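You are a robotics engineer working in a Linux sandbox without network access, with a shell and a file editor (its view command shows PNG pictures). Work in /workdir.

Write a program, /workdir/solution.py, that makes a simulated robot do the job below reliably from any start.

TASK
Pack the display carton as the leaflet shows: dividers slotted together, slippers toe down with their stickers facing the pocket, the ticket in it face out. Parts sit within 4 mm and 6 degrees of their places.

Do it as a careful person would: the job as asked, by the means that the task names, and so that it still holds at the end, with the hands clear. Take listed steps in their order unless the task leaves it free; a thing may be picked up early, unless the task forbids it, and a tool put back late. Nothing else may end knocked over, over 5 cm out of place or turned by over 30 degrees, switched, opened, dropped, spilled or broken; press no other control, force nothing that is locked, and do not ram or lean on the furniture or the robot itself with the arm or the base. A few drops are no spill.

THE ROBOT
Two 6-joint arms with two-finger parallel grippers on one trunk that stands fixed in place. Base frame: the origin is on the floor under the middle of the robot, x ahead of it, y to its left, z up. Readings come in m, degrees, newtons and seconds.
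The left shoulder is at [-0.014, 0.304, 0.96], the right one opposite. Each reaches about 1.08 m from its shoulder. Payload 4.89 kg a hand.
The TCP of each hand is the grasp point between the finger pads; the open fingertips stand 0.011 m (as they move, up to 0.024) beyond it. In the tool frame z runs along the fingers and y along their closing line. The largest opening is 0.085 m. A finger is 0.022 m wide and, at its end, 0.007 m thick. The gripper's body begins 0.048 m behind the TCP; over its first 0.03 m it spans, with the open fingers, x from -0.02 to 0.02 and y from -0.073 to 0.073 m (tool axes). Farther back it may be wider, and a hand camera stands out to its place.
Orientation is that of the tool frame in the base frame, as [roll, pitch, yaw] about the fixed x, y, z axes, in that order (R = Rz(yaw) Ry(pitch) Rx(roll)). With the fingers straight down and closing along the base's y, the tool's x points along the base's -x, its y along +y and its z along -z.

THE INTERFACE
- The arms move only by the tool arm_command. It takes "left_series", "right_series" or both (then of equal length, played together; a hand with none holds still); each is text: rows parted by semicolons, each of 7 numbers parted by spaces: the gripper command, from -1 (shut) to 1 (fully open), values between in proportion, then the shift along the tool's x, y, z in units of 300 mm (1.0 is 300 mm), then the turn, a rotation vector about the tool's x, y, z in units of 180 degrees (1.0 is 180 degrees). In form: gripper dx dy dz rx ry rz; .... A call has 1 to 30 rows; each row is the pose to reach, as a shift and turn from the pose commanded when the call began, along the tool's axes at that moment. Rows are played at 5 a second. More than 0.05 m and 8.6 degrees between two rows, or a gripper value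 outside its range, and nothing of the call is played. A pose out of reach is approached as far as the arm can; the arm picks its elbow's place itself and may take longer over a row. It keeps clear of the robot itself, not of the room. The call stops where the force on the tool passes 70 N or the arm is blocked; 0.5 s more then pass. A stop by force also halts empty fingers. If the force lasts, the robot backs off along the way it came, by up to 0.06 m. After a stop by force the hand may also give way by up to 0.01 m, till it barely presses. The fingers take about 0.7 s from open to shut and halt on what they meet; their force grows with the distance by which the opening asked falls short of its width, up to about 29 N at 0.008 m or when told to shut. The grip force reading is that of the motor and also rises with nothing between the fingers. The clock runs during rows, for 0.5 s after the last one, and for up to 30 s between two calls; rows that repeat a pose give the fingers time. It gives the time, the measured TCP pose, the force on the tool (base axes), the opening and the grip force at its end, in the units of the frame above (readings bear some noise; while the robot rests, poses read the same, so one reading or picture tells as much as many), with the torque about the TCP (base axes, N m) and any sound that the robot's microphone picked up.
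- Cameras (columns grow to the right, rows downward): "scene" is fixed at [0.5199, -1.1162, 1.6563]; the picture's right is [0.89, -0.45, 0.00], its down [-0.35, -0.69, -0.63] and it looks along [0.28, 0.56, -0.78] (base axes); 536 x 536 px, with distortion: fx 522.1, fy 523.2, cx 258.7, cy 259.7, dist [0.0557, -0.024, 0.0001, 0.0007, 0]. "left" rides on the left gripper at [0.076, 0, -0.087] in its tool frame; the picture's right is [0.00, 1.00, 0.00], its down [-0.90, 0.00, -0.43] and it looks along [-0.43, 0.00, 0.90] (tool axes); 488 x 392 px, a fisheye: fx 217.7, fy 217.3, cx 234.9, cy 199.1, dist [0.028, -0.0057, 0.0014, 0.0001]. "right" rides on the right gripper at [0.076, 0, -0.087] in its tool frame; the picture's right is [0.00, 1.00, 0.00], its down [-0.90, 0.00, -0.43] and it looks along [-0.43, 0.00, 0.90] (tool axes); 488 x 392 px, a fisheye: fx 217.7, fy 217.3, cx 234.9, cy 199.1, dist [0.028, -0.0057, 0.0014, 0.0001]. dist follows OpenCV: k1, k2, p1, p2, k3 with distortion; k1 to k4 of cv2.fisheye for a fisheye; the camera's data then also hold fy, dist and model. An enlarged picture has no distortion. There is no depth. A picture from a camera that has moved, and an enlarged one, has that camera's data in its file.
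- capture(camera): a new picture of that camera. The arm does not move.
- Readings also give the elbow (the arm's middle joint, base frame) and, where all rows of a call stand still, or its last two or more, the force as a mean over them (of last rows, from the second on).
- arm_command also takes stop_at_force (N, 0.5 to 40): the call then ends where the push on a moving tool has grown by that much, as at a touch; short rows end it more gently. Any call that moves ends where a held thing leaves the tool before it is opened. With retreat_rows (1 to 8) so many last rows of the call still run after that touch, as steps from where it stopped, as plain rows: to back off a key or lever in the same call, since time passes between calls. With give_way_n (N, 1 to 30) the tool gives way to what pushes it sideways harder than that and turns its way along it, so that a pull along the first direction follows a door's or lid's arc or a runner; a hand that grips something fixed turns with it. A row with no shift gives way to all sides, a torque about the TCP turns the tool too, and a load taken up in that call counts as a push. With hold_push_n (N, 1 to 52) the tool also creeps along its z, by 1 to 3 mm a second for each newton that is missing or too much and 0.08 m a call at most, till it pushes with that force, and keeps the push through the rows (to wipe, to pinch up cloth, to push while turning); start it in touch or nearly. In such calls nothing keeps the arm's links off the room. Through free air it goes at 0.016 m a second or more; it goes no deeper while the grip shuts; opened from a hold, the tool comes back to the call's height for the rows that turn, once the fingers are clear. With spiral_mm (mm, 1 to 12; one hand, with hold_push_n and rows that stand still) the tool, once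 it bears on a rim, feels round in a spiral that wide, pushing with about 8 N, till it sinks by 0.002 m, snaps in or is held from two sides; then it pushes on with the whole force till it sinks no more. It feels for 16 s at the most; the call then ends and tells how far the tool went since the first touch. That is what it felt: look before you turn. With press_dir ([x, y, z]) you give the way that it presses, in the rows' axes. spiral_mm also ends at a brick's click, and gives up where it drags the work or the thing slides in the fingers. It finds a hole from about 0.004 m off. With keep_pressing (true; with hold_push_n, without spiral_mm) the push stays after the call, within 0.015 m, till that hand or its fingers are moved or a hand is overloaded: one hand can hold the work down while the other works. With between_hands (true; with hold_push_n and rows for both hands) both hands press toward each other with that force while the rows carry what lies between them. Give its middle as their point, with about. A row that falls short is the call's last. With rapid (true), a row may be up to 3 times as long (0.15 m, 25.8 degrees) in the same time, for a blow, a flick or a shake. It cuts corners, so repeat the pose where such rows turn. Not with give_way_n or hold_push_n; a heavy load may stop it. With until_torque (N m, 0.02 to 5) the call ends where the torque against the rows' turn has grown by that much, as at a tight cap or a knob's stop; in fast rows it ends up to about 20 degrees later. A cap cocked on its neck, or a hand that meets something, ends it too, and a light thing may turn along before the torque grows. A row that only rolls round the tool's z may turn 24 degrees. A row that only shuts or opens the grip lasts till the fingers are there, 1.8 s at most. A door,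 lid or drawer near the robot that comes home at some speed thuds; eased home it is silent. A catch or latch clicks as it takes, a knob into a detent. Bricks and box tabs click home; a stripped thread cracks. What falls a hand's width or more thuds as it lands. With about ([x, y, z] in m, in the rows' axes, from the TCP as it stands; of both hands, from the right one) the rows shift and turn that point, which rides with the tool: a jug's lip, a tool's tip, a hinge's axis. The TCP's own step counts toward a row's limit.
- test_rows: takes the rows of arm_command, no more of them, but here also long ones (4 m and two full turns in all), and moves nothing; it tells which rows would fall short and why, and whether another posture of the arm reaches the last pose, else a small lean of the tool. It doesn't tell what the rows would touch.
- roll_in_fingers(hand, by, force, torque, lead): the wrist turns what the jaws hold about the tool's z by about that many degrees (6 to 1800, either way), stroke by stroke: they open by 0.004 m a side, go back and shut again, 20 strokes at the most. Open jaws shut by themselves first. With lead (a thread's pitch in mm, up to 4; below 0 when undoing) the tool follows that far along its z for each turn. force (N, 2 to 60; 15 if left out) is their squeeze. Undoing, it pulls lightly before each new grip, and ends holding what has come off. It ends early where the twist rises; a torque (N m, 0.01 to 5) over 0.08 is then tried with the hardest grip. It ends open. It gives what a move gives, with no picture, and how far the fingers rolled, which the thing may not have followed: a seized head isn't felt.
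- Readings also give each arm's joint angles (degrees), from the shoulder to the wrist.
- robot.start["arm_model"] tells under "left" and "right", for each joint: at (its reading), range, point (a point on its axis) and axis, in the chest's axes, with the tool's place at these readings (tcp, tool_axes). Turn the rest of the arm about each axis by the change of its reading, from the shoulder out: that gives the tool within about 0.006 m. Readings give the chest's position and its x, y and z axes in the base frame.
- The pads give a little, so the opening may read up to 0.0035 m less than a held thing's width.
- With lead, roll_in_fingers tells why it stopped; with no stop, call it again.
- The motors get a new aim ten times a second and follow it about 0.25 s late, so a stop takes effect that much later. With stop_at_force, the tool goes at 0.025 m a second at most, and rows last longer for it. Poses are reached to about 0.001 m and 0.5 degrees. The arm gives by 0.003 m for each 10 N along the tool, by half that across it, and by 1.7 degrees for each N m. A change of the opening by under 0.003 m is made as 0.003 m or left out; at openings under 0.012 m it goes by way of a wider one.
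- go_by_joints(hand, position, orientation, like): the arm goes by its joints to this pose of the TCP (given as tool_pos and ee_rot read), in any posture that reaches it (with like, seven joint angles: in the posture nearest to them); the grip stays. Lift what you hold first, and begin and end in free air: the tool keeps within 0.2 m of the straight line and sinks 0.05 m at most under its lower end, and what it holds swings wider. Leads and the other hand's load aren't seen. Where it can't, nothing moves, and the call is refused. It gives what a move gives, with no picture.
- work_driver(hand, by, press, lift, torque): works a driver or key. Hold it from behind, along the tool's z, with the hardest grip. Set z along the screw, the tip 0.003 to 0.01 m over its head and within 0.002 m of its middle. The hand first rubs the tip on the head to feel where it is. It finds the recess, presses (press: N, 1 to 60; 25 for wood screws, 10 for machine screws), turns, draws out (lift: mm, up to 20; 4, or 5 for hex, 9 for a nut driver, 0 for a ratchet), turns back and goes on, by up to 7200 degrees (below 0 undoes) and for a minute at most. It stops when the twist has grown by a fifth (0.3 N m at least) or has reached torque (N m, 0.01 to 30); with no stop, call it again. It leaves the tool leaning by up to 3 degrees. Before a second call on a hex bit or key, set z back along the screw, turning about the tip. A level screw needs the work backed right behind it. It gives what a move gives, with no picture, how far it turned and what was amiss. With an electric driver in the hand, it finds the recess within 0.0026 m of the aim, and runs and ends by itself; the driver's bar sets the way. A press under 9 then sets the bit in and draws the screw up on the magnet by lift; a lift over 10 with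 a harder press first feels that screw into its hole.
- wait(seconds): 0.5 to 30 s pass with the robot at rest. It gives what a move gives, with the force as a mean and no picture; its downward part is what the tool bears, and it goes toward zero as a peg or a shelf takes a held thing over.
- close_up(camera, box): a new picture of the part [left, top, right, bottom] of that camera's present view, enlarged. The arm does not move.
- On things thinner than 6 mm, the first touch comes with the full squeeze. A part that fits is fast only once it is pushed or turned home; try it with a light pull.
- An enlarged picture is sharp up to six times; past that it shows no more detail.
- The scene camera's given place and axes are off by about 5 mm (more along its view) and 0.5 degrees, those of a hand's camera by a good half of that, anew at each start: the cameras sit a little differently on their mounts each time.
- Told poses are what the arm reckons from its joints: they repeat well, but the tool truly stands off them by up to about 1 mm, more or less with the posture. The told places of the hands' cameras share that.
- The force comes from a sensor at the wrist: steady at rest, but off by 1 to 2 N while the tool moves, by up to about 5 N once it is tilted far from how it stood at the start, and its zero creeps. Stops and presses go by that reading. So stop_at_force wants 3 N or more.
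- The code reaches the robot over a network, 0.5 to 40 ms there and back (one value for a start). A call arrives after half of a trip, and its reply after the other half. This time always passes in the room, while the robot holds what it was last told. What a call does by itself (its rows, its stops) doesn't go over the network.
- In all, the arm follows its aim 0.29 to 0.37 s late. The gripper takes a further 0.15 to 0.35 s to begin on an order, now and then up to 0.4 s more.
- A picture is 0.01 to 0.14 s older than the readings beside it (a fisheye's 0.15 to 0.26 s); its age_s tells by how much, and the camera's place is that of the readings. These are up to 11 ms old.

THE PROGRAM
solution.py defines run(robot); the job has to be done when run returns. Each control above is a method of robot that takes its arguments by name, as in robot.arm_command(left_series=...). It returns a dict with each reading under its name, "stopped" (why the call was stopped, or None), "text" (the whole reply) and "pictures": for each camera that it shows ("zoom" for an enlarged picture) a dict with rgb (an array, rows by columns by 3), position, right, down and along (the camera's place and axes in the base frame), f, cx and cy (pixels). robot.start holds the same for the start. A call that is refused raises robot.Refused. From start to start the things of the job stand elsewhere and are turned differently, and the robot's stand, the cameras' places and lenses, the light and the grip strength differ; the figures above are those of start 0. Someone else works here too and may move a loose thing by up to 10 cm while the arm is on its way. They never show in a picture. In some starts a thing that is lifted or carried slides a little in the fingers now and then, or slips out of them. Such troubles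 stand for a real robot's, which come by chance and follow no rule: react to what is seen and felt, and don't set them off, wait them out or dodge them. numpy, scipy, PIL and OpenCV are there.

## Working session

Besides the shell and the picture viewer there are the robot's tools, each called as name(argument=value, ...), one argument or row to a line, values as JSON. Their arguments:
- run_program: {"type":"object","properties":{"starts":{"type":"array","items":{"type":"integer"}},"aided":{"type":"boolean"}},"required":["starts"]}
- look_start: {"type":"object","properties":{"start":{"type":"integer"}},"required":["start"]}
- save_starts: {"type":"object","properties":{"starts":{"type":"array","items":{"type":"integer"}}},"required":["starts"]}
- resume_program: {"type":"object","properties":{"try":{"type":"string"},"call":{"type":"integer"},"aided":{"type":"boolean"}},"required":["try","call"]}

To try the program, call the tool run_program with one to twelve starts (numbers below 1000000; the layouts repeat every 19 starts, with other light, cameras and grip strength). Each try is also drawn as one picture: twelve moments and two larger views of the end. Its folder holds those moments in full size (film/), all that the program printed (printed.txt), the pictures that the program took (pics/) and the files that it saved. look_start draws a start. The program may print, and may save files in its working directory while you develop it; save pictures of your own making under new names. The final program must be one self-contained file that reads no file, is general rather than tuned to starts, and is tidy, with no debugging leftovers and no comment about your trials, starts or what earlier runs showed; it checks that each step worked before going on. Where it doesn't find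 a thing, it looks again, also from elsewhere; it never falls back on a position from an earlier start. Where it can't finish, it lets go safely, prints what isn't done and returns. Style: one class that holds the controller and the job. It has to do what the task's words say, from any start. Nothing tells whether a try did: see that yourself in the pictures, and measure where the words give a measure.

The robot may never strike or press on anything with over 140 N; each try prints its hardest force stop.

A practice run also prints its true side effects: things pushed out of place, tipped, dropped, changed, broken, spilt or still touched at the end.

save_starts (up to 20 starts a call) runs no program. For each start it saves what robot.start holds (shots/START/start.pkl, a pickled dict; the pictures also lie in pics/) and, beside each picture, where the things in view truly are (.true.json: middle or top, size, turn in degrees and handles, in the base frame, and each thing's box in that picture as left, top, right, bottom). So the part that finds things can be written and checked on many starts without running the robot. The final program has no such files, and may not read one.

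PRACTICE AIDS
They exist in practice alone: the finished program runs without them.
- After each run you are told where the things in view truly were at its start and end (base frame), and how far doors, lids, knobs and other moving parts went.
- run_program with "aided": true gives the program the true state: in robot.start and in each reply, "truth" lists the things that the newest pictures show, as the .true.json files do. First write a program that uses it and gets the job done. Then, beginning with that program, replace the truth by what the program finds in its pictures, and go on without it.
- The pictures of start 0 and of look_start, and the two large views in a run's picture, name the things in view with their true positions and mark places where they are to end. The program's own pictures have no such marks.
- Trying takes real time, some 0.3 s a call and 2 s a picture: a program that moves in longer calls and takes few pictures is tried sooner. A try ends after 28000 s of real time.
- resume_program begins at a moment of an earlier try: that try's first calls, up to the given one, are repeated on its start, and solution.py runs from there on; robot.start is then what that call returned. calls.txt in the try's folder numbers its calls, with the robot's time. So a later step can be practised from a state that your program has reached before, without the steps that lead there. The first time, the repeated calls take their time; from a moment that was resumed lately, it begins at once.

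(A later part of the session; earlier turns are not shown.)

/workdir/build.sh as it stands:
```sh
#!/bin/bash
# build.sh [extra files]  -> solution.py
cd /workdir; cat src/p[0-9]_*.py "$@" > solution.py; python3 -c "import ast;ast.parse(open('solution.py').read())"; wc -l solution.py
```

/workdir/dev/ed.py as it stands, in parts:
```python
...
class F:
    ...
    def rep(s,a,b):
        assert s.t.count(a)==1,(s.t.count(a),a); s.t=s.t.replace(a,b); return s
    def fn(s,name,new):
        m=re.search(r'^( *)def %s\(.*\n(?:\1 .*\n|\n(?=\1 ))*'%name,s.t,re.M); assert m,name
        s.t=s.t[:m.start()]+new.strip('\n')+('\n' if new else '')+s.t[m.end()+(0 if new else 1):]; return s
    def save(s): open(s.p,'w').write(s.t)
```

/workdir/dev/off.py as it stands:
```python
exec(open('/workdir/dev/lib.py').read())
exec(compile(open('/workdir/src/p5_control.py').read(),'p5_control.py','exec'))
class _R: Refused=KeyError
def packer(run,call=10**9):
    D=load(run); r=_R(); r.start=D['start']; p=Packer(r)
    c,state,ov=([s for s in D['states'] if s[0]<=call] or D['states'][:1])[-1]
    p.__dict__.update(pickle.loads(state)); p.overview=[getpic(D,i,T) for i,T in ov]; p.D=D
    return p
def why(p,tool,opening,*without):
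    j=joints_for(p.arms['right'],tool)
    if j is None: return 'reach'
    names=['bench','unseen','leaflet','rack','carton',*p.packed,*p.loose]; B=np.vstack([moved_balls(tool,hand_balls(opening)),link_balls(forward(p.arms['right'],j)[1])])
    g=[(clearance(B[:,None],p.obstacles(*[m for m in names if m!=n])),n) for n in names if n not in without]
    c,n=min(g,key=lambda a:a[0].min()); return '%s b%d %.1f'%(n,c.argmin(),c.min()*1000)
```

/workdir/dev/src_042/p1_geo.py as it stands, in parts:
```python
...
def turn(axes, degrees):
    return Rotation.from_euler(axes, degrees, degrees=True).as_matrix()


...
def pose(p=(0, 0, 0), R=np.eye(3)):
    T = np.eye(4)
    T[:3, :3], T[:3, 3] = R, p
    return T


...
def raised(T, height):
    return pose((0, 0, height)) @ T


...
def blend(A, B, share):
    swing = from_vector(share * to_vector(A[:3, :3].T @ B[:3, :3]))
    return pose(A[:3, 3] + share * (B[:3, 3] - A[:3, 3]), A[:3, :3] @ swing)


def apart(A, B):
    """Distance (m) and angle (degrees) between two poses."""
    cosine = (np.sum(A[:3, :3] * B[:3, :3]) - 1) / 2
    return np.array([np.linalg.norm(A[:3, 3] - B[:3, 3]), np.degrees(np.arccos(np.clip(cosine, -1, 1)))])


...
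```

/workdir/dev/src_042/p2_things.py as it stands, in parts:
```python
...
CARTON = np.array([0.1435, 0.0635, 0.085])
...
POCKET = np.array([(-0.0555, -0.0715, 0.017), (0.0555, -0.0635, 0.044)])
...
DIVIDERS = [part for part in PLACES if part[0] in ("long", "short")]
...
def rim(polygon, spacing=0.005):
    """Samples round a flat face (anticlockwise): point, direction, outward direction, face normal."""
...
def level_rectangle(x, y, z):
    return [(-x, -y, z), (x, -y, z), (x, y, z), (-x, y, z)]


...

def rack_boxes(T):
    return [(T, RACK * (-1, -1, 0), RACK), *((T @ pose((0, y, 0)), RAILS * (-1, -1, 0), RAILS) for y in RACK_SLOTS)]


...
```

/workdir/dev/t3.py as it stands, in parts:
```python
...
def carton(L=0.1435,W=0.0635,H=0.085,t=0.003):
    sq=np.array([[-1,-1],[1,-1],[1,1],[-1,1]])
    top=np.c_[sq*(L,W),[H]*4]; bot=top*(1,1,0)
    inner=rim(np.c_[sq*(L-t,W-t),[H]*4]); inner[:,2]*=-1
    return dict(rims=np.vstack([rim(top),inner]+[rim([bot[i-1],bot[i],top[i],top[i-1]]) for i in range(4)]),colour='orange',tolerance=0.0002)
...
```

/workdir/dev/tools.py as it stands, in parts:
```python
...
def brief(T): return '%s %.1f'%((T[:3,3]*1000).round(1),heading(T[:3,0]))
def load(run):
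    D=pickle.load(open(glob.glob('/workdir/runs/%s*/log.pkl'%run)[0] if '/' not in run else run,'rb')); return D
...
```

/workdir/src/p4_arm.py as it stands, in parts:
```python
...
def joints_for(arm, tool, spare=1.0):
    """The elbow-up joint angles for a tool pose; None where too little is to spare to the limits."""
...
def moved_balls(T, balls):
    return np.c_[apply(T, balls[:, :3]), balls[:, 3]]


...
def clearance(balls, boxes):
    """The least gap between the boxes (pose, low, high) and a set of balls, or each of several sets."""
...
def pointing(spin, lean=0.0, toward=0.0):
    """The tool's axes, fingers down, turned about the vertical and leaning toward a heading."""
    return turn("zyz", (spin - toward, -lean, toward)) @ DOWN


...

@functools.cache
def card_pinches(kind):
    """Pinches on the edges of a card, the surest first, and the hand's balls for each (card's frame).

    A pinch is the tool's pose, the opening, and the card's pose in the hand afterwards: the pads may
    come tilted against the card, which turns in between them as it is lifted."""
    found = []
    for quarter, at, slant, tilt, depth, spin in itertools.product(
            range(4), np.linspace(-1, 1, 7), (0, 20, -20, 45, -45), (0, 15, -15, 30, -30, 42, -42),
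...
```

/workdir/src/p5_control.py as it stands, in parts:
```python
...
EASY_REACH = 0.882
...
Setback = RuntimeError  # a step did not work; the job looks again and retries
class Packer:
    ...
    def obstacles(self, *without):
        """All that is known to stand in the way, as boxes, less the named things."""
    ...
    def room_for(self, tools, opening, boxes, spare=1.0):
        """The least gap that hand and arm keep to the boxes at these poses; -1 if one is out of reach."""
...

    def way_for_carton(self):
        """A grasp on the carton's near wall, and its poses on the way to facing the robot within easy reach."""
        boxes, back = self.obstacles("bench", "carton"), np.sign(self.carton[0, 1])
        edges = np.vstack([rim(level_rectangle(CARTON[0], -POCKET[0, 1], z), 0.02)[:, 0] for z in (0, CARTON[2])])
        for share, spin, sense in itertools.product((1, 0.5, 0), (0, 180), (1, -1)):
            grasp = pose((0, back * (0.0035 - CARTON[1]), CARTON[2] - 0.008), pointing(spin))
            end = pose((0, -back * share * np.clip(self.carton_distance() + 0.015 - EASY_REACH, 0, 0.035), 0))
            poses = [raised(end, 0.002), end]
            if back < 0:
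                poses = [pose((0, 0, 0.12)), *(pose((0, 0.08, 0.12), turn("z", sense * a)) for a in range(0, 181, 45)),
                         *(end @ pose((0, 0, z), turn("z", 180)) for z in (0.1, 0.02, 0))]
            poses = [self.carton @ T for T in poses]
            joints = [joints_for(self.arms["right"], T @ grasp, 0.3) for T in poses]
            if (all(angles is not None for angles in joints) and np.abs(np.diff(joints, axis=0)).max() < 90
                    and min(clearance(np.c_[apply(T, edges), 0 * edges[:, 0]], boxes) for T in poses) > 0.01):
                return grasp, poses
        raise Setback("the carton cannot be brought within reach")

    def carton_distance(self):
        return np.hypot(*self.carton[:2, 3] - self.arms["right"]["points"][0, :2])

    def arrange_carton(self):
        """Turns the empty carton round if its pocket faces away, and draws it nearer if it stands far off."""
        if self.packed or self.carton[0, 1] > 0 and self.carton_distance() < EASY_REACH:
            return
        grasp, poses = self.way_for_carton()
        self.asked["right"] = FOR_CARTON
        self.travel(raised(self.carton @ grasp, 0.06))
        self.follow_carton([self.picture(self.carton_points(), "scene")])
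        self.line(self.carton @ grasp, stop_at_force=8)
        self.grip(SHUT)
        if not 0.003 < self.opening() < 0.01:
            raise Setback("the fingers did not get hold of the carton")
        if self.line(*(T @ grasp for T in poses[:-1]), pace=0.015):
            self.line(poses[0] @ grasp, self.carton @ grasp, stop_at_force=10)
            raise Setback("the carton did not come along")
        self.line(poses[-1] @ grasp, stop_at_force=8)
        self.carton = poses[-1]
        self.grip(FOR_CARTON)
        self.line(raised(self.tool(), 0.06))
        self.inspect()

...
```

```bash
cd /workdir/dev; cat > e.py <<'E'
from ed import F
f=F('src/p5_control.py')
f.fn('carton_distance','')
f.fn('way_for_carton','''
    def awkwardness(self, carton):
        """By how much a carton at this pose stands beyond easy reach, or too near to the rack."""
        return max(np.hypot(*carton[:2, 3] - self.arms["right"]["points"][0, :2]) - EASY_REACH,
                   0.018 - clearance(moved_balls(carton, carton_balls()), rack_boxes(self.rack)))

    def way_for_carton(self):
        """A grasp on the carton's near wall, and its poses on the way to facing the robot within easy reach."""
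        boxes, back = self.obstacles("bench", "carton"), np.sign(self.carton[0, 1])
        spots = [pose((x, y, 0)) @ self.carton for x, y in itertools.product(np.linspace(-0.1, 0.1, 21), repeat=2)]
        spots.sort(key=lambda spot: apart(spot, self.carton)[0] + 4 * max(self.awkwardness(spot), -0.012))
        for spot, spin, sense in itertools.product(spots, (0, 180), (1, -1)):
            grasp = pose((0, back * (0.0035 - CARTON[1]), CARTON[2] - 0.008), pointing(spin))
            poses = [*(raised(blend(self.carton, spot, share), 0.002) for share in (0, 0.5, 1)), spot]
            if back < 0:
                turning = [spot @ pose((0, 0.08, 0.12), turn("z", sense * angle)) for angle in range(0, 181, 45)]
                poses = [raised(self.carton, 0.12), *turning,
                         *(spot @ pose((0, 0, height), turn("z", 180)) for height in (0.1, 0.02, 0))]
            gaps = clearance(np.array([moved_balls(T, carton_balls()) for T in poses]), boxes)
            joints = [joints_for(self.arms["right"], T @ grasp, 0.3) for T in poses]
            if (gaps[-1] > 0.01 and gaps.min() > min(gaps[0], 0.01) - 0.001
                    and all(angles is not None for angles in joints) and np.abs(np.diff(joints, axis=0)).max() < 90):
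                return grasp, poses
        raise Setback("the carton cannot be brought within reach")
''')
f.rep('''        """Turns the empty carton round if its pocket faces away, and draws it nearer if it stands far off."""
        if self.packed or self.carton[0, 1] > 0 and self.carton_distance() < EASY_REACH:''','''        """Turns the empty carton round if its pocket faces away, and shifts it if it stands awkwardly."""
        if self.packed or self.carton[0, 1] > 0 and self.awkwardness(self.carton) < 0:''').save()
f=F('src/p2_things.py')
f.rep('''def rack_boxes(T):''','''@functools.cache
def carton_balls():
    """The upper and lower edges of the carton, with room for the pocket, as balls of no size."""
    edges = np.vstack([rim(level_rectangle(CARTON[0], -POCKET[0, 1], 0), 0.02)[:, 0] + (0, 0, z) for z in (0, CARTON[2])])
    return np.c_[edges, np.zeros(len(edges))]


def rack_boxes(T):''')
f.rep('''    edges = np.vstack([rim(level_rectangle(CARTON[0], -POCKET[0, 1], 0), 0.02)[:, 0] + (0, 0, z) for z in (0, CARTON[2])])
    return np.c_[edges, np.zeros(len(edges))]''','''    outline = rim(level_rectangle(CARTON[0], -POCKET[0, 1], 0), 0.02)[:, 0]
    return np.array([(x, y, z, 0) for x, y, _ in outline for z in (0, CARTON[2])])''').save()
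f=F('dev/debug.py'); f.rep('carton_distance','awkwardness').save()
E
python3 e.py; cat > t.py <<'E'
exec(open('/workdir/dev/off.py').read())
rng=np.random.default_rng(0)
for run,flip in (('037_start43',180),('037_start46',0),('036_start49',0)):
    p=packer(run,0); p.packed={}; p.loose[DIVIDERS[0]]=p.rack@pose((0,.045,.046))
    C=[f for f in p.D['fits'] if f['name']=='calibrate'][0]['result'][0]; out=[]
    for k in range(60):
        s=turn('z',rng.uniform(0,360))@(rng.uniform(.04,.1)*(k>0),0,0); p.carton=pose(s)@C
        if clearance(moved_balls(p.carton,carton_balls()),p.obstacles('bench','carton'))<-0.002: continue
        if not flip and p.awkwardness(p.carton)<0: continue
        t=time.time()
        try: g,P=p.way_for_carton(); out.append('%s>%s a%.0f %s'%((s[:2]*1e3).astype(int),((P[-1]-C)[:2,3]*1e3).astype(int),p.awkwardness(P[-1])*1e3,'' if p.room_for([raised(p.carton@g,.06)],.03,p.obstacles(),.3)>0 else 'REACH'))
        except Setback: out.append('%s FAIL'%(s[:2]*1e3).astype(int))
    print(run,brief(C),'; '.join(out))
E
python3 t.py | sed -E 's/ +/ /g'
```

```text
037_start43 [ 893.9 -442.5 740. ] 88.2 [0 0]>[0 0] a-44 ; [39 10]>[ 0 10] a-44 ; [ 36 -87]>[ -3 -47] a-40 ; [-65 -52]>[-25 -42] a-18 ; [-92 -26]>[-32 -26] a-11 ; [ 16 -36]>[ -3 -36] a-40 ; [ 26 -32]>[ 6 -22] a-40 ; [ -6 -50]>[ -6 -50] a-37 ; [ 47 -54]>[ -2 -44] a-41 ; [-20 62]>[-20 32] a-24 ; [46 8]>[6 8] a-41 ; [-37 -69]>[-27 -49] a-16 ; [-47 -41]>[-27 -41] a-17 ; [-31 -72]>[-31 -42] a-13 ; [-23 -58]>[-23 -48] a-20 ; [55 62]>[ 5 32] a-43 ; [-57 -9]>[-27 -9] a-16 ; [-92 8]>[-32 8] a-11 ; [ 56 -24]>[ 6 -14] a-41 ; [-53 -25]>[-33 -25] a-10 ; [-50 -33]>[-30 -33] a-14 ; [-72 58]>[-32 28] a-11 ; [11 76]>[ 1 26] a-45 ; [ 12 -52]>[ 2 -42] a-43 ; [ 31 -30]>[ 1 -30] a-45 ; [-25 42]>[-25 32] a-19 ; [-83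 26]>[-33 26] a-10 ; [ 5 42]>[ 5 32] a-43 ; [-42 29]>[-32 29] a-11 ; [62 40]>[ 2 30] a-45 ; [-24 76]>[-24 26] a-20 ; [30 91]>[ 0 31] a-44 ; [-30 34]>[-30 34] a-13 ; [-65 -69]>[-25 -49] a-18 ; [-90 35]>[-30 25] a-13 ; [-65 0]>[-25 0] a-18 ; [-72 -68]>[-32 -48] a-11 ; [ 64 -21]>[ 4 -21] a-43 ; [ 3 -69]>[ 3 -49] a-41 ; [-85 -15]>[-25 -15] a-18 ; [-72 42]>[-32 32] a-12 ; [-23 -93]>[-23 -43] a-21 ; [62 55]>[ 2 25] a-45 ; [58 79]>[-1 29] a-42 ; [-53 6]>[-33 6] a-10 ; [ 30 -90]>[ 0 -50] a-44 ; [-7 71]>[-7 31] a-37 ; [-89 33]>[-29 33] a-14 ; [-31 -27]>[-31 -27] a-12 ; [ -7 -40]>[ -7 -40] a-36 ; [ 3 -70]>[ 3 -50] a-41 ; [ 39 -18]>[ 0 -18] a-43 ; [ 23 -36]>[ 3 -36] a-42 
037_start46 [ 937.5 -471.3 740. ] -93.0 [ 72 -15]>[-7 4] a-11 ; [ 40 -34]>[ -9 -14] a-11 ; [40 40]>[-9 40] a-14 ; [-62 -37]>[-22 -27] a-15 ; [ 26 -68]>[-13 -48] a-12 ; [ 32 -70]>[-17 -30] a-18 ; [ 60 -15]>[-9 -5] a-13 ; [-71 -24]>[-21 -24] a-15 ; [ 28 -39]>[-11 -29] a-13 ; [-78 52]>[-18 32] a-18 ; [-77 45]>[-17 35] a-19 ; [61 3]>[-8 13] a-12 ; [69 37]>[-10 37] a-15 ; [ 44 -16]>[-15 -16] a-17 ; [ 28 -32]>[-11 -22] a-13 ; [-48 44]>[-18 34] a-18 ; [-98 6]>[-18 6] a-18 ; [ 9 -57]>[-10 -47] a-9 ; [ 51 -47]>[-18 -27] a-19 ; [-55 82]>[-25 32] a-11 ; [ 64 -60]>[-15 -40] a-15 ; [-48 -84]>[-18 -24] a-19 ; [ 75 -38]>[-14 -38] a-14 ; [ 35 -42]>[-14 -42] a-14 ; [50 62]>[-9 42] a-14 ; [-74 57]>[-24 37] a-12 ; [-69 -28]>[-19 -28] a-18 ; [24 67]>[-15 37] a-20 ; [-44 -6]>[-24 -6] a-12 ; [73 -8]>[-16 -8] a-19 ; [ 74 -10]>[-15 -10] a-18 ; [-67 -35]>[-17 -25] a-18 ; [ 43 -10]>[-6 0] a-10 ; [-84 0]>[-24 0] a-12 ; [27 56]>[-12 36] a-16 ; [54 33]>[-5 33] a-10 ; [ 47 -48]>[-12 -38] a-12 ; [ 73 -44]>[-16 -34] a-17 ; [ 41 -24]>[ -8 -14] a-11 ; [39 19]>[-10 19] a-14 ; [ 53 -57]>[-16 -27] a-18 ; [-49 1]>[-19 1] a-17 ; [-87 -4]>[-17 -4] a-19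 ; [62 41]>[-7 41] a-12 ; [28 83]>[-11 33] a-16 ; [-99 6]>[-19 6] a-17 
036_start49 [ 952.4 -375.4 740. ] -94.4 [0 0]>[-30 0] a-17 ; [ 21 -65]>[-28 -25] a-18 ; [ 29 -70]>[-20 -30] a-10 ; [-53 -78]>[-33 -28] a-14 ; [-65 5]>[-35 5] a-12 ; [ 32 -31]>[-27 -31] a-17 ; [ 18 -56]>[-21 -26] a-11 ; [ 15 -51]>[-24 -21] a-14 ; [ -3 -91]>[-23 -31] a-13 ; [52 63]>[-27 33] a-13 ; [ 42 -89]>[-27 -29] a-17 ; [ 36 -54]>[-23 -24] a-13 ; [-85 -1]>[-35 -1] a-12 ; [ 58 -35]>[-21 -25] a-11 ; [ 53 -61]>[-26 -21] a-16 ; [-64 9]>[-34 9] a-12 ; [-66 34]>[-36 34] a-10 ; [68 66]>[-31 36] a-16 ; [ 59 -45]>[-20 -25] a-10 ; [-81 -37]>[-31 -27] a-16 ; [-86 -17]>[-36 -17] a-10 ; [61 -1]>[-28 -1] a-18 ; [30 55]>[-29 35] a-16 ; [ 1 -66]>[-28 -26] a-18 ; [ -8 -56]>[-28 -26] a-18 ; [33 85]>[-26 35] a-13 ; [-63 -27]>[-33 -27] a-14 ; [ 36 -26]>[-23 -26] a-13 ; [36 71]>[-33 41] a-13 ; [ 48 -18]>[-21 -28] a-11 ; [48 79]>[-31 39] a-15 ; [ 17 -71]>[-22 -31] a-12 ; [12 72]>[-27 42] a-13 ; [ 1 74]>[-28 34] a-14 ; [-78 61]>[-28 41] a-14 ; [ 43 -22]>[-26 -22] a-16 ; [-69 -43]>[-29 -23] a-18 ; [38 44]>[-31 34] a-16 
```

```bash
cd /workdir; ./build.sh dev/debug.py
```

```text
1866 solution.py
```

run_program(
  starts=[43,55,56,57,58,59,60,65],
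  aided=true,
)

```text
start 43: the program ran to its end; ended at 730 s after 352 calls; force stops 0; side effects: none; picture: runs/044_start43/film.png
truly, at the start (base frame, m): display carton middle [0.897, -0.443, 0.782], turned 88.0 degrees; long divider middle [0.738, -0.47, 0.786], turned -90.0 degrees; size ticket middle [0.648, -0.547, 0.789], turned -90.0 degrees; short divider middle [0.693, -0.393, 0.786], turned -90.0 degrees; short divider middle [0.693, -0.547, 0.786], turned -90.0 degrees; short divider middle [0.648, -0.393, 0.786], turned -90.0 degrees; left yellow toddler slipper middle [0.987, -0.103, 0.766], turned 94.0 degrees; right yellow toddler slipper middle [0.711, -0.703, 0.766], turned -80.0 degrees; left pink toddler slipper middle [0.679, -0.852, 0.766], turned -70.0 degrees; right pink toddler slipper middle [0.889, -0.224, 0.766], turned -88.0 degrees; left blue toddler slipper middle [0.894, -0.677, 0.766], turned -94.0 degrees; right blue toddler slipper middle [0.692, -0.254, 0.766], turned -99.0 degrees; left green toddler slipper middle [0.676, -0.11, 0.766], turned 28.0 degrees; right green toddler slipper middle [0.99, -0.807, 0.766], turned 82.0 degrees; hinge pin middle [0.679, 0.11, 0.757], turned -90.0 degrees; cartridge fuse middle [0.675, 0.184, 0.759], turned -90.0 degrees
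truly, at the end (base frame, m): display carton middle [0.89, -0.442, 0.782], turned -92.0 degrees; long divider middle [0.894, -0.442, 0.782], turned -92.0 degrees; size ticket middle [0.828, -0.439, 0.801], turned -93.0 degrees; short divider middle [0.895, -0.442, 0.782], turned -3.0 degrees; short divider middle [0.897, -0.373, 0.782], turned -3.0 degrees; short divider middle [0.892, -0.511, 0.782], turned -3.0 degrees; left yellow toddler slipper middle [0.928, -0.343, 0.82], turned 87.0 degrees; right yellow toddler slipper middle [0.869, -0.337, 0.82], turned 88.0 degrees; left pink toddler slipper middle [0.924, -0.411, 0.82], turned 87.0 degrees; right pink toddler slipper middle [0.866, -0.405, 0.82], turned 87.0 degrees; left blue toddler slipper middle [0.921, -0.479, 0.82], turned 88.0 degrees; right blue toddler slipper middle [0.863, -0.473, 0.819], turned 87.0 degrees; left green toddler slipper middle [0.918, -0.549, 0.819], turned 88.0 degrees; right green toddler slipper middle [0.861, -0.543, 0.82], turned 87.0 degrees; insulating bar middle [0.74, 0.44, 0.765], turned -90.0 degrees
The carton is packed.

start 55: the program ran to its end; ended at 699 s after 359 calls; force stops 0; side effects: none; picture: runs/044_start55/film.png
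truly, at the start (base frame, m): display carton middle [0.863, -0.386, 0.782], turned -98.0 degrees; long divider middle [0.738, -0.37, 0.786], turned -90.0 degrees; size ticket middle [0.648, -0.447, 0.789], turned -90.0 degrees; short divider middle [0.693, -0.293, 0.786], turned -90.0 degrees; short divider middle [0.693, -0.447, 0.786], turned -90.0 degrees; short divider middle [0.648, -0.293, 0.786], turned -90.0 degrees; left yellow toddler slipper middle [1.005, -0.02, 0.766], turned 132.0 degrees; right yellow toddler slipper middle [0.712, -0.61, 0.766], turned -100.0 degrees; left pink toddler slipper middle [0.724, -0.747, 0.766], turned -48.0 degrees; right pink toddler slipper middle [0.901, -0.154, 0.766], turned -91.0 degrees; left blue toddler slipper middle [0.904, -0.598, 0.766], turned -91.0 degrees; right blue toddler slipper middle [0.693, -0.166, 0.766], turned -97.0 degrees; left green toddler slipper middle [0.745, 0.035, 0.766], turned 158.0 degrees; right green toddler slipper middle [0.982, -0.72, 0.766], turned -50.0 degrees; hinge pin middle [0.679, 0.21, 0.757], turned -90.0 degrees; cartridge fuse middle [0.675, 0.284, 0.759], turned -90.0 degrees
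truly, at the end (base frame, m): display carton middle [0.865, -0.386, 0.782], turned -98.0 degrees; long divider middle [0.869, -0.387, 0.782], turned -98.0 degrees; size ticket middle [0.803, -0.378, 0.801], turned -98.0 degrees; short divider middle [0.869, -0.387, 0.782], turned -9.0 degrees; short divider middle [0.879, -0.319, 0.782], turned -9.0 degrees; short divider middle [0.859, -0.456, 0.782], turned -8.0 degrees; left yellow toddler slipper middle [0.911, -0.29, 0.82], turned 82.0 degrees; right yellow toddler slipper middle [0.855, -0.278, 0.82], turned 82.0 degrees; left pink toddler slipper middle [0.904, -0.359, 0.82], turned 81.0 degrees; right pink toddler slipper middle [0.845, -0.345, 0.819], turned 82.0 degrees; left blue toddler slipper middle [0.891, -0.427, 0.82], turned 82.0 degrees; right blue toddler slipper middle [0.834, -0.414, 0.82], turned 83.0 degrees; left green toddler slipper middle [0.881, -0.496, 0.819], turned 82.0 degrees; right green toddler slipper middle [0.824, -0.485, 0.82], turned 82.0 degrees; insulating bar middle [0.74, 0.54, 0.765], turned -90.0 degrees
The carton is packed.

start 56: the program ran to its end; ended at 597 s after 298 calls; force stops 0; side effects: none; picture: runs/044_start56/film.png
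truly, at the start (base frame, m): display carton middle [0.894, -0.44, 0.782], turned -91.0 degrees; long divider middle [0.738, -0.47, 0.786], turned -90.0 degrees; size ticket middle [0.648, -0.547, 0.789], turned -90.0 degrees; short divider middle [0.693, -0.393, 0.786], turned -90.0 degrees; short divider middle [0.693, -0.547, 0.786], turned -90.0 degrees; short divider middle [0.648, -0.393, 0.786], turned -90.0 degrees; left yellow toddler slipper middle [0.962, -0.091, 0.766], turned 74.0 degrees; right yellow toddler slipper middle [0.723, -0.695, 0.766], turned -93.0 degrees; left pink toddler slipper middle [0.634, -0.832, 0.766], turned -130.0 degrees; right pink toddler slipper middle [0.884, -0.216, 0.766], turned -107.0 degrees; left blue toddler slipper middle [0.952, -0.73, 0.766], turned -114.0 degrees; right blue toddler slipper middle [0.707, -0.26, 0.766], turned -81.0 degrees; left green toddler slipper middle [0.704, -0.114, 0.766], turned 15.0 degrees; right green toddler slipper middle [0.8, -0.826, 0.766], turned 178.0 degrees; hinge pin middle [0.68, 0.11, 0.757], turned -90.0 degrees; cartridge fuse middle [0.675, 0.184, 0.759], turned -90.0 degrees
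truly, at the end (base frame, m): display carton middle [0.895, -0.439, 0.782], turned -91.0 degrees; long divider middle [0.899, -0.439, 0.782], turned -91.0 degrees; size ticket middle [0.833, -0.437, 0.801], turned -91.0 degrees; short divider middle [0.899, -0.438, 0.782], turned -1.0 degrees; short divider middle [0.9, -0.37, 0.782], turned -2.0 degrees; short divider middle [0.898, -0.508, 0.782], turned -2.0 degrees; left yellow toddler slipper middle [0.929, -0.338, 0.82], turned 89.0 degrees; right yellow toddler slipper middle [0.871, -0.333, 0.82], turned 88.0 degrees; left pink toddler slipper middle [0.927, -0.405, 0.82], turned 89.0 degrees; right pink toddler slipper middle [0.87, -0.402, 0.82], turned 88.0 degrees; left blue toddler slipper middle [0.927, -0.477, 0.819], turned 89.0 degrees; right blue toddler slipper middle [0.869, -0.471, 0.82], turned 89.0 degrees; left green toddler slipper middle [0.925, -0.545, 0.82], turned 89.0 degrees; right green toddler slipper middle [0.868, -0.541, 0.82], turned 88.0 degrees; insulating bar middle [0.74, 0.44, 0.765], turned -90.0 degrees
The carton is packed.

start 57: the program ran to its end; ended at 610 s after 302 calls; force stops 0; side effects: none; picture: runs/044_start57/film.png
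truly, at the start (base frame, m): display carton middle [0.912, -0.487, 0.782], turned -76.0 degrees; long divider middle [0.738, -0.47, 0.786], turned -90.0 degrees; size ticket middle [0.648, -0.547, 0.789], turned -90.0 degrees; short divider middle [0.693, -0.393, 0.786], turned -90.0 degrees; short divider middle [0.693, -0.547, 0.786], turned -90.0 degrees; short divider middle [0.648, -0.393, 0.786], turned -90.0 degrees; left yellow toddler slipper middle [0.995, -0.105, 0.766], turned 106.0 degrees; right yellow toddler slipper middle [0.71, -0.688, 0.766], turned -86.0 degrees; left pink toddler slipper middle [0.695, -0.821, 0.766], turned -77.0 degrees; right pink toddler slipper middle [0.9, -0.258, 0.766], turned 71.0 degrees; left blue toddler slipper middle [0.899, -0.699, 0.766], turned -93.0 degrees; right blue toddler slipper middle [0.724, -0.268, 0.766], turned -91.0 degrees; left green toddler slipper middle [0.723, -0.132, 0.766], turned 70.0 degrees; right green toddler slipper middle [0.911, -0.832, 0.766], turned -58.0 degrees; hinge pin middle [0.68, 0.11, 0.757], turned -90.0 degrees; cartridge fuse middle [0.675, 0.184, 0.759], turned -90.0 degrees
truly, at the end (base frame, m): display carton middle [0.912, -0.486, 0.782], turned -76.0 degrees; long divider middle [0.916, -0.485, 0.782], turned -76.0 degrees; size ticket middle [0.851, -0.5, 0.801], turned -76.0 degrees; short divider middle [0.917, -0.484, 0.782], turned 14.0 degrees; short divider middle [0.899, -0.417, 0.782], turned 14.0 degrees; short divider middle [0.932, -0.552, 0.782], turned 13.0 degrees; left yellow toddler slipper middle [0.917, -0.377, 0.82], turned 104.0 degrees; right yellow toddler slipper middle [0.861, -0.39, 0.82], turned 104.0 degrees; left pink toddler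 slipper middle [0.935, -0.445, 0.82], turned 104.0 degrees; right pink toddler slipper middle [0.878, -0.456, 0.82], turned 104.0 degrees; left blue toddler slipper middle [0.951, -0.513, 0.82], turned 105.0 degrees; right blue toddler slipper middle [0.894, -0.522, 0.819], turned 103.0 degrees; left green toddler slipper middle [0.968, -0.58, 0.82], turned 104.0 degrees; right green toddler slipper middle [0.912, -0.591, 0.82], turned 103.0 degrees; insulating bar middle [0.74, 0.44, 0.765], turned -90.0 degrees
The carton is packed.

start 58: the program ran to its end; ended at 665 s after 334 calls; force stops 0; side effects: none; picture: runs/044_start58/film.png
truly, at the start (base frame, m): display carton middle [0.899, -0.427, 0.782], turned -79.0 degrees; long divider middle [0.738, -0.42, 0.786], turned -90.0 degrees; size ticket middle [0.648, -0.497, 0.789], turned -90.0 degrees; short divider middle [0.693, -0.343, 0.786], turned -90.0 degrees; short divider middle [0.693, -0.497, 0.786], turned -90.0 degrees; short divider middle [0.648, -0.343, 0.786], turned -90.0 degrees; left yellow toddler slipper middle [1.015, -0.041, 0.766], turned -149.0 degrees; right yellow toddler slipper middle [0.708, -0.653, 0.766], turned -91.0 degrees; left pink toddler slipper middle [0.783, -0.775, 0.766], turned -133.0 degrees; right pink toddler slipper middle [0.922, -0.199, 0.766], turned -91.0 degrees; left blue toddler slipper middle [0.882, -0.636, 0.766], turned -93.0 degrees; right blue toddler slipper middle [0.708, -0.173, 0.766], turned 45.0 degrees; left green toddler slipper middle [0.755, 0.023, 0.766], turned -61.0 degrees; right green toddler slipper middle [0.998, -0.751, 0.766], turned 89.0 degrees; hinge pin middle [0.679, 0.16, 0.757], turned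 -90.0 degrees; cartridge fuse middle [0.675, 0.234, 0.759], turned -90.0 degrees
truly, at the end (base frame, m): display carton middle [0.904, -0.424, 0.782], turned -78.0 degrees; long divider middle [0.907, -0.423, 0.782], turned -78.0 degrees; size ticket middle [0.843, -0.436, 0.801], turned -78.0 degrees; short divider middle [0.908, -0.423, 0.782], turned 11.0 degrees; short divider middle [0.894, -0.356, 0.782], turned 12.0 degrees; short divider middle [0.922, -0.49, 0.782], turned 12.0 degrees; left yellow toddler slipper middle [0.914, -0.317, 0.82], turned 102.0 degrees; right yellow toddler slipper middle [0.857, -0.326, 0.82], turned 102.0 degrees; left pink toddler slipper middle [0.927, -0.387, 0.819], turned 101.0 degrees; right pink toddler slipper middle [0.871, -0.395, 0.82], turned 101.0 degrees; left blue toddler slipper middle [0.94, -0.45, 0.82], turned 101.0 degrees; right blue toddler slipper middle [0.884, -0.461, 0.82], turned 101.0 degrees; left green toddler slipper middle [0.957, -0.52, 0.82], turned 102.0 degrees; right green toddler slipper middle [0.898, -0.528, 0.82], turned 101.0 degrees; insulating bar middle [0.74, 0.49, 0.765], turned -90.0 degrees
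The carton is packed.

start 59: the program ran to its end; ended at 666 s after 339 calls; force stops 0; side effects: none; picture: runs/044_start59/film.png
truly, at the start (base frame, m): display carton middle [0.905, -0.449, 0.782], turned -90.0 degrees; long divider middle [0.738, -0.42, 0.786], turned -90.0 degrees; size ticket middle [0.648, -0.497, 0.789], turned -90.0 degrees; short divider middle [0.693, -0.343, 0.786], turned -90.0 degrees; short divider middle [0.693, -0.497, 0.786], turned -90.0 degrees; short divider middle [0.648, -0.343, 0.786], turned -90.0 degrees; left yellow toddler slipper middle [0.939, -0.024, 0.766], turned -78.0 degrees; right yellow toddler slipper middle [0.705, -0.645, 0.766], turned -85.0 degrees; left pink toddler slipper middle [0.729, -0.783, 0.766], turned -23.0 degrees; right pink toddler slipper middle [0.937, -0.137, 0.766], turned 84.0 degrees; left blue toddler slipper middle [0.903, -0.662, 0.766], turned -84.0 degrees; right blue toddler slipper middle [0.746, -0.16, 0.766], turned -74.0 degrees; left green toddler slipper middle [0.7, -0.03, 0.766], turned -94.0 degrees; right green toddler slipper middle [1.046, -0.766, 0.766], turned -97.0 degrees; hinge pin middle [0.68, 0.16, 0.757], turned -90.0 degrees; cartridge fuse middle [0.675, 0.234, 0.759], turned -90.0 degrees
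truly, at the end (base frame, m): display carton middle [0.905, -0.451, 0.782], turned -91.0 degrees; long divider middle [0.908, -0.451, 0.782], turned -91.0 degrees; size ticket middle [0.843, -0.45, 0.801], turned -91.0 degrees; short divider middle [0.908, -0.451, 0.782], turned -1.0 degrees; short divider middle [0.909, -0.382, 0.782], turned -1.0 degrees; short divider middle [0.909, -0.52, 0.782], turned -1.0 degrees; left yellow toddler slipper middle [0.936, -0.351, 0.819], turned 91.0 degrees; right yellow toddler slipper middle [0.88, -0.346, 0.82], turned 88.0 degrees; left pink toddler slipper middle [0.938, -0.418, 0.82], turned 89.0 degrees; right pink toddler slipper middle [0.878, -0.414, 0.82], turned 89.0 degrees; left blue toddler slipper middle [0.935, -0.488, 0.82], turned 89.0 degrees; right blue toddler slipper middle [0.878, -0.483, 0.82], turned 89.0 degrees; left green toddler slipper middle [0.936, -0.557, 0.819], turned 89.0 degrees; right green toddler slipper middle [0.877, -0.553, 0.82], turned 90.0 degrees; insulating bar middle [0.74, 0.49, 0.765], turned -90.0 degrees
The carton is packed.

start 60: the program ran to its end; ended at 607 s after 300 calls; force stops 0; side effects: none; picture: runs/044_start60/film.png
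truly, at the start (base frame, m): display carton middle [0.868, -0.401, 0.782], turned -92.0 degrees; long divider middle [0.738, -0.42, 0.786], turned -90.0 degrees; size ticket middle [0.648, -0.497, 0.789], turned -90.0 degrees; short divider middle [0.693, -0.343, 0.786], turned -90.0 degrees; short divider middle [0.693, -0.497, 0.786], turned -90.0 degrees; short divider middle [0.648, -0.343, 0.786], turned -90.0 degrees; left yellow toddler slipper middle [0.936, -0.069, 0.766], turned -96.0 degrees; right yellow toddler slipper middle [0.691, -0.652, 0.766], turned -88.0 degrees; left pink toddler slipper middle [0.753, -0.781, 0.766], turned 5.0 degrees; right pink toddler slipper middle [0.94, -0.172, 0.766], turned 96.0 degrees; left blue toddler slipper middle [0.893, -0.635, 0.766], turned -106.0 degrees; right blue toddler slipper middle [0.764, -0.192, 0.766], turned -99.0 degrees; left green toddler slipper middle [0.716, -0.052, 0.766], turned -58.0 degrees; right green toddler slipper middle [1.041, -0.762, 0.766], turned 83.0 degrees; hinge pin middle [0.679, 0.16, 0.757], turned -90.0 degrees; cartridge fuse middle [0.675, 0.234, 0.759], turned -90.0 degrees
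truly, at the end (base frame, m): display carton middle [0.866, -0.4, 0.782], turned -93.0 degrees; long divider middle [0.87, -0.4, 0.782], turned -93.0 degrees; size ticket middle [0.804, -0.398, 0.801], turned -92.0 degrees; short divider middle [0.87, -0.399, 0.782], turned -3.0 degrees; short divider middle [0.873, -0.331, 0.782], turned -3.0 degrees; short divider middle [0.867, -0.468, 0.782], turned -3.0 degrees; left yellow toddler slipper middle [0.902, -0.299, 0.82], turned 87.0 degrees; right yellow toddler slipper middle [0.846, -0.294, 0.82], turned 86.0 degrees; left pink toddler slipper middle [0.899, -0.366, 0.82], turned 87.0 degrees; right pink toddler slipper middle [0.841, -0.363, 0.82], turned 87.0 degrees; left blue toddler slipper middle [0.896, -0.434, 0.82], turned 87.0 degrees; right blue toddler slipper middle [0.838, -0.431, 0.82], turned 87.0 degrees; left green toddler slipper middle [0.893, -0.506, 0.82], turned 87.0 degrees; right green toddler slipper middle [0.837, -0.5, 0.82], turned 86.0 degrees; insulating bar middle [0.74, 0.49, 0.765], turned -90.0 degrees
The carton is packed.

start 65: the program ran to its end; ended at 884 s after 457 calls; force stops 1, the hardest at 81 N; side effects: none; picture: runs/044_start65/film.png
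truly, at the start (base frame, m): display carton middle [0.935, -0.472, 0.782], turned -93.0 degrees; long divider middle [0.788, -0.47, 0.786], turned -90.0 degrees; size ticket middle [0.698, -0.547, 0.789], turned -90.0 degrees; short divider middle [0.743, -0.393, 0.786], turned -90.0 degrees; short divider middle [0.743, -0.547, 0.786], turned -90.0 degrees; short divider middle [0.698, -0.393, 0.786], turned -90.0 degrees; left yellow toddler slipper middle [0.988, -0.096, 0.766], turned 179.0 degrees; right yellow toddler slipper middle [0.709, -0.728, 0.766], turned 7.0 degrees; left pink toddler slipper middle [0.772, -0.872, 0.766], turned -79.0 degrees; right pink toddler slipper middle [0.941, -0.238, 0.766], turned -101.0 degrees; left blue toddler slipper middle [0.945, -0.73, 0.766], turned -109.0 degrees; right blue toddler slipper middle [0.745, -0.244, 0.766], turned -102.0 degrees; left green toddler slipper middle [0.751, -0.084, 0.766], turned -6.0 degrees; right green toddler slipper middle [0.807, -0.713, 0.766], turned -3.0 degrees; hinge pin middle [0.729, 0.11, 0.757], turned -90.0 degrees; cartridge fuse middle [0.725, 0.184, 0.759], turned -90.0 degrees
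truly, at the end (base frame, m): display carton middle [0.936, -0.468, 0.782], turned -93.0 degrees; long divider middle [0.94, -0.468, 0.782], turned -93.0 degrees; size ticket middle [0.873, -0.465, 0.801], turned -93.0 degrees; short divider middle [0.94, -0.467, 0.782], turned -3.0 degrees; short divider middle [0.943, -0.398, 0.782], turned -3.0 degrees; short divider middle [0.936, -0.536, 0.782], turned -3.0 degrees; left yellow toddler slipper middle [0.972, -0.365, 0.82], turned 87.0 degrees; right yellow toddler slipper middle [0.916, -0.361, 0.82], turned 86.0 degrees; left pink toddler slipper middle [0.968, -0.434, 0.82], turned 86.0 degrees; right pink toddler slipper middle [0.911, -0.43, 0.82], turned 86.0 degrees; left blue toddler slipper middle [0.966, -0.503, 0.82], turned 87.0 degrees; right blue toddler slipper middle [0.909, -0.499, 0.82], turned 86.0 degrees; left green toddler slipper middle [0.962, -0.574, 0.82], turned 87.0 degrees; right green toddler slipper middle [0.904, -0.567, 0.82], turned 86.0 degrees
The carton is packed.
```

```bash
cd /workdir; python3 dev/sum.py 044 | cut -c1-150; grep -h TRUE runs/044*/out.txt | python3 -c "
import sys,numpy as np,re
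np.set_printoptions(precision=1,suppress=True)
A={}
for l in sys.stdin:
    m=re.match(r'TRUE (\w+) \[(.*)\]',l)
    if m: A.setdefault(m[1],[]).append(np.array(m[2].split(),float))
for k,v in A.items(): v=np.array(v); print(k,v.mean(0),v.std(0),np.linalg.norm(v,axis=1).round(1))"
```

```text
== 044_start43 726 c351 empty_hand
   c51 put_in Sd it did not come up
   c209 approach_slipper Ry it is not where it was
   c318 Lp [ 4. -1.1 0. -0. 1.5 0.2] q 0.99 f297
== 044_start55 694 c358 empty_hand
   c24 put_in Ld it did not come up
   c121 approach_slipper Lg it is not where it was
   c279 Rp [-3.4 -0.9 0. -0. -0.5 0.3] q 0.75 f274
   c325 Lb [ 3.1 -2. 0. 0.7 0.1 -0.6] q 0.97 f312
== 044_start56 593 c297 empty_hand
   c37 put_in Sd it did not come up
== 044_start57 605 c301 empty_hand
   c268 Lb [ 4.8 -1.5 -0. 0.2 2.2 -0.2] q 0.87 f230
== 044_start58 660 c333 empty_hand
   c119 Lb [ 3.7 -1.6 -0. 1.2 1.5 -1.5] q 0.88 f194
   c123 Lb [ 3.6 -2.3 -0. 0.4 1.7 -1.7] q 0.87 f197
   c135 Lb [-0.3 4.5 -0.2 -4.4 -4.9 -0.8] q 0.83 f199
   c139 Lb [ 0.4 3.8 -0.3 -5.7 -4.9 -0.6] q 0.94 f202
   c298 Ly [ 3.8 -0.6 -0. 0. 1.9 -0.2] q 0.78 f274
== 044_start59 661 c338 empty_hand
   c274 Lp [ 3.2 -1.6 0. 0.1 0.5 -0.2] q 0.97 f257
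   c274 Ly [ 3.3 -2. -0. 0.7 1.4 -0.1] q 0.79 f258
   c287 Lp [ 3.9 -0.4 0. -0.2 0.6 0.9] q 0.95 f284
   c291 Lp [ 3.7 -0.8 0. -0.1 0.4 1.1] q 0.96 f288
== 044_start60 602 c299 empty_hand
   c236 approach_slipper Rg it is not where it was
== 044_start65 878 c456 empty_hand
   c71 put_in Sd it did not go all the way in
   c134 look_at_card Tc there is no place to look from
   c193 close_on Sd the fingers did not get hold of it
   c194 STOP row 6 (right hand): the force on the tool passed its limit [-12.8, 0.1, 9.5] 0.0855
   c194 survey the force on the tool passed its limit at 81 N (the readings are from after the stop)
calibrate median 0.86 0.72@59:27 0.75@55:26 0.78@43:29 0.80@57:29 0.80@60:29
carton_seen median 0.93 0.69@65:399 0.71@55:159 0.71@65:166 0.72@43:171 0.73@65:621
measure_held median 0.73 0.16@55:241 0.16@58:266 0.20@58:251 0.20@58:262 0.20@59:241
sits_well median 0.79 0.04@43:173 0.06@43:256 0.06@65:623 0.08@43:254 0.09@43:252
fits median 0.54 0.00@65:231 0.00@65:232 0.00@65:233 0.00@65:234 0.00@65:235
see_again median 0.98 0.00@43:245 0.06@60:254 0.07@55:197 0.73@65:611 0.73@65:702
spot_carton median 0.83 0.83@65:164
first placements 64 mean [ 1.7 -0.5  0.  -0.  -1.8 -0. ] sd [0.6 0.7 0.  0.4 0.9 0.7] x [0.3 1.1 1.4 1.7 2.  2.3 3.7]
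Lg [ 2.  -0.8  0.1] [0.3 0.6 0.5] [2.6 2.8 2.4 2.  1.9 2.1 2.2 2.3]
Lb [ 0.8 -1.4  0.4] [1.5 0.8 0.3] [1.7 2.2 3.1 2.3 3.3 2.7 1.9 1. ]
Lp [ 1.  -1.2  0.4] [1.1 1.3 0.3] [2.4 2.2 1.8 1.4 4.2 1.  1.7 2.6]
Ly [ 1.4 -1.7  0.4] [1.3 1.  0.3] [3.1 2.1 2.5 2.7 1.6 4.6 2.4 2.3]
Ry [-1.3 -1.   0.5] [0.7 0.7 0. ] [1.2 2.7 2.1 2.5 2.1 1.9 0.9 1.4]
Rp [-1.6 -1.3  0.4] [1.  0.4 0.3] [1.7 3.9 1.9 2.6 1.4 2.9 1.9 2.1]
Rb [-2.1 -1.1  0.2] [0.7 0.7 0.4] [2.4 3.4 1.7 3.6 3.1 2.2 2.2 1.3]
Rg [-1.3 -0.6  0.5] [0.8 0.9 0. ] [1.2 1.4 0.8 1.1 3.6 1.1 1.8 2.5]
```

```bash
cd /workdir; ls runs/044_start59 runs/044_start59/film; python3 -c "
from PIL import Image
print(Image.open('runs/044_start59/film.png').size)
import json
d=json.load(open('shots/0/pics/000_scene.true.json')) if 1 else 0
print(str(d)[:1500])"
```

```text
runs/044_start59:
calls.txt
film
film.png
log.pkl
out.txt
pics
printed.txt
solution.py

runs/044_start59/film:
00_0s.png
01_29s.png
02_77s.png
03_100s.png
04_130s.png
05_164s.png
06_218s.png
07_278s.png
08_345s.png
09_429s.png
10_563s.png
11_666s.png
(1280, 1000)
{'time_s': 0.0, 'things': [{'name': 'display carton', 'centre': [0.912, -0.486, 0.782], 'size': [0.287, 0.135, 0.085], 'yaw': -76.0, 'tilt': 0, 'foot_top_z': [0.74, 0.825], 'box': [225, 184, 362, 314]}, {'name': 'long divider', 'centre': [0.738, -0.47, 0.786], 'size': [0.279, 0.003, 0.076], 'yaw': -90.0, 'tilt': 0, 'foot_top_z': [0.748, 0.824], 'box': [186, 215, 243, 328]}, {'name': 'size ticket', 'centre': [0.648, -0.547, 0.789], 'size': [0.1, 0.003, 0.082], 'yaw': -90.0, 'tilt': 0, 'foot_top_z': [0.748, 0.83], 'box': [175, 281, 200, 342]}, {'name': 'short divider', 'centre': [0.693, -0.393, 0.786], 'size': [0.119, 0.003, 0.076], 'yaw': -90.0, 'tilt': 0, 'foot_top_z': [0.748, 0.824], 'box': [167, 222, 193, 281]},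 {'name': 'short divider', 'centre': [0.693, -0.547, 0.786], 'size': [0.119, 0.003, 0.076], 'yaw': -90.0, 'tilt': 0, 'foot_top_z': [0.748, 0.824], 'box': [194, 272, 222, 336]}, {'name': 'short divider', 'centre': [0.648, -0.393, 0.786], 'size': [0.119, 0.003, 0.076], 'yaw': -90.0, 'tilt': 0, 'foot_top_z': [0.748, 0.824], 'box': [148, 229, 173, 288]}, {'name': 'left yellow toddler slipper', 'centre': [0.995, -0.104, 0.766], 'size': [0.062, 0.151, 0.052], 'yaw': 106.0, 'tilt': 0, 'foot_top_z': [0.74, 0.792], 'box': [221, 132, 269, 162]}, {'name': 'right yellow toddler slipper', 'centre': [0.711, -0.688, 0.766], 'size': [0.062, 0.151, 0.052], 'yaw': -86.0, 'tilt': 0, 'foot_top_z': [0.74, 0.792], 'box': [212, 339, 279, 391]}, {'name': 'left pink toddler slipper', 'centre
```

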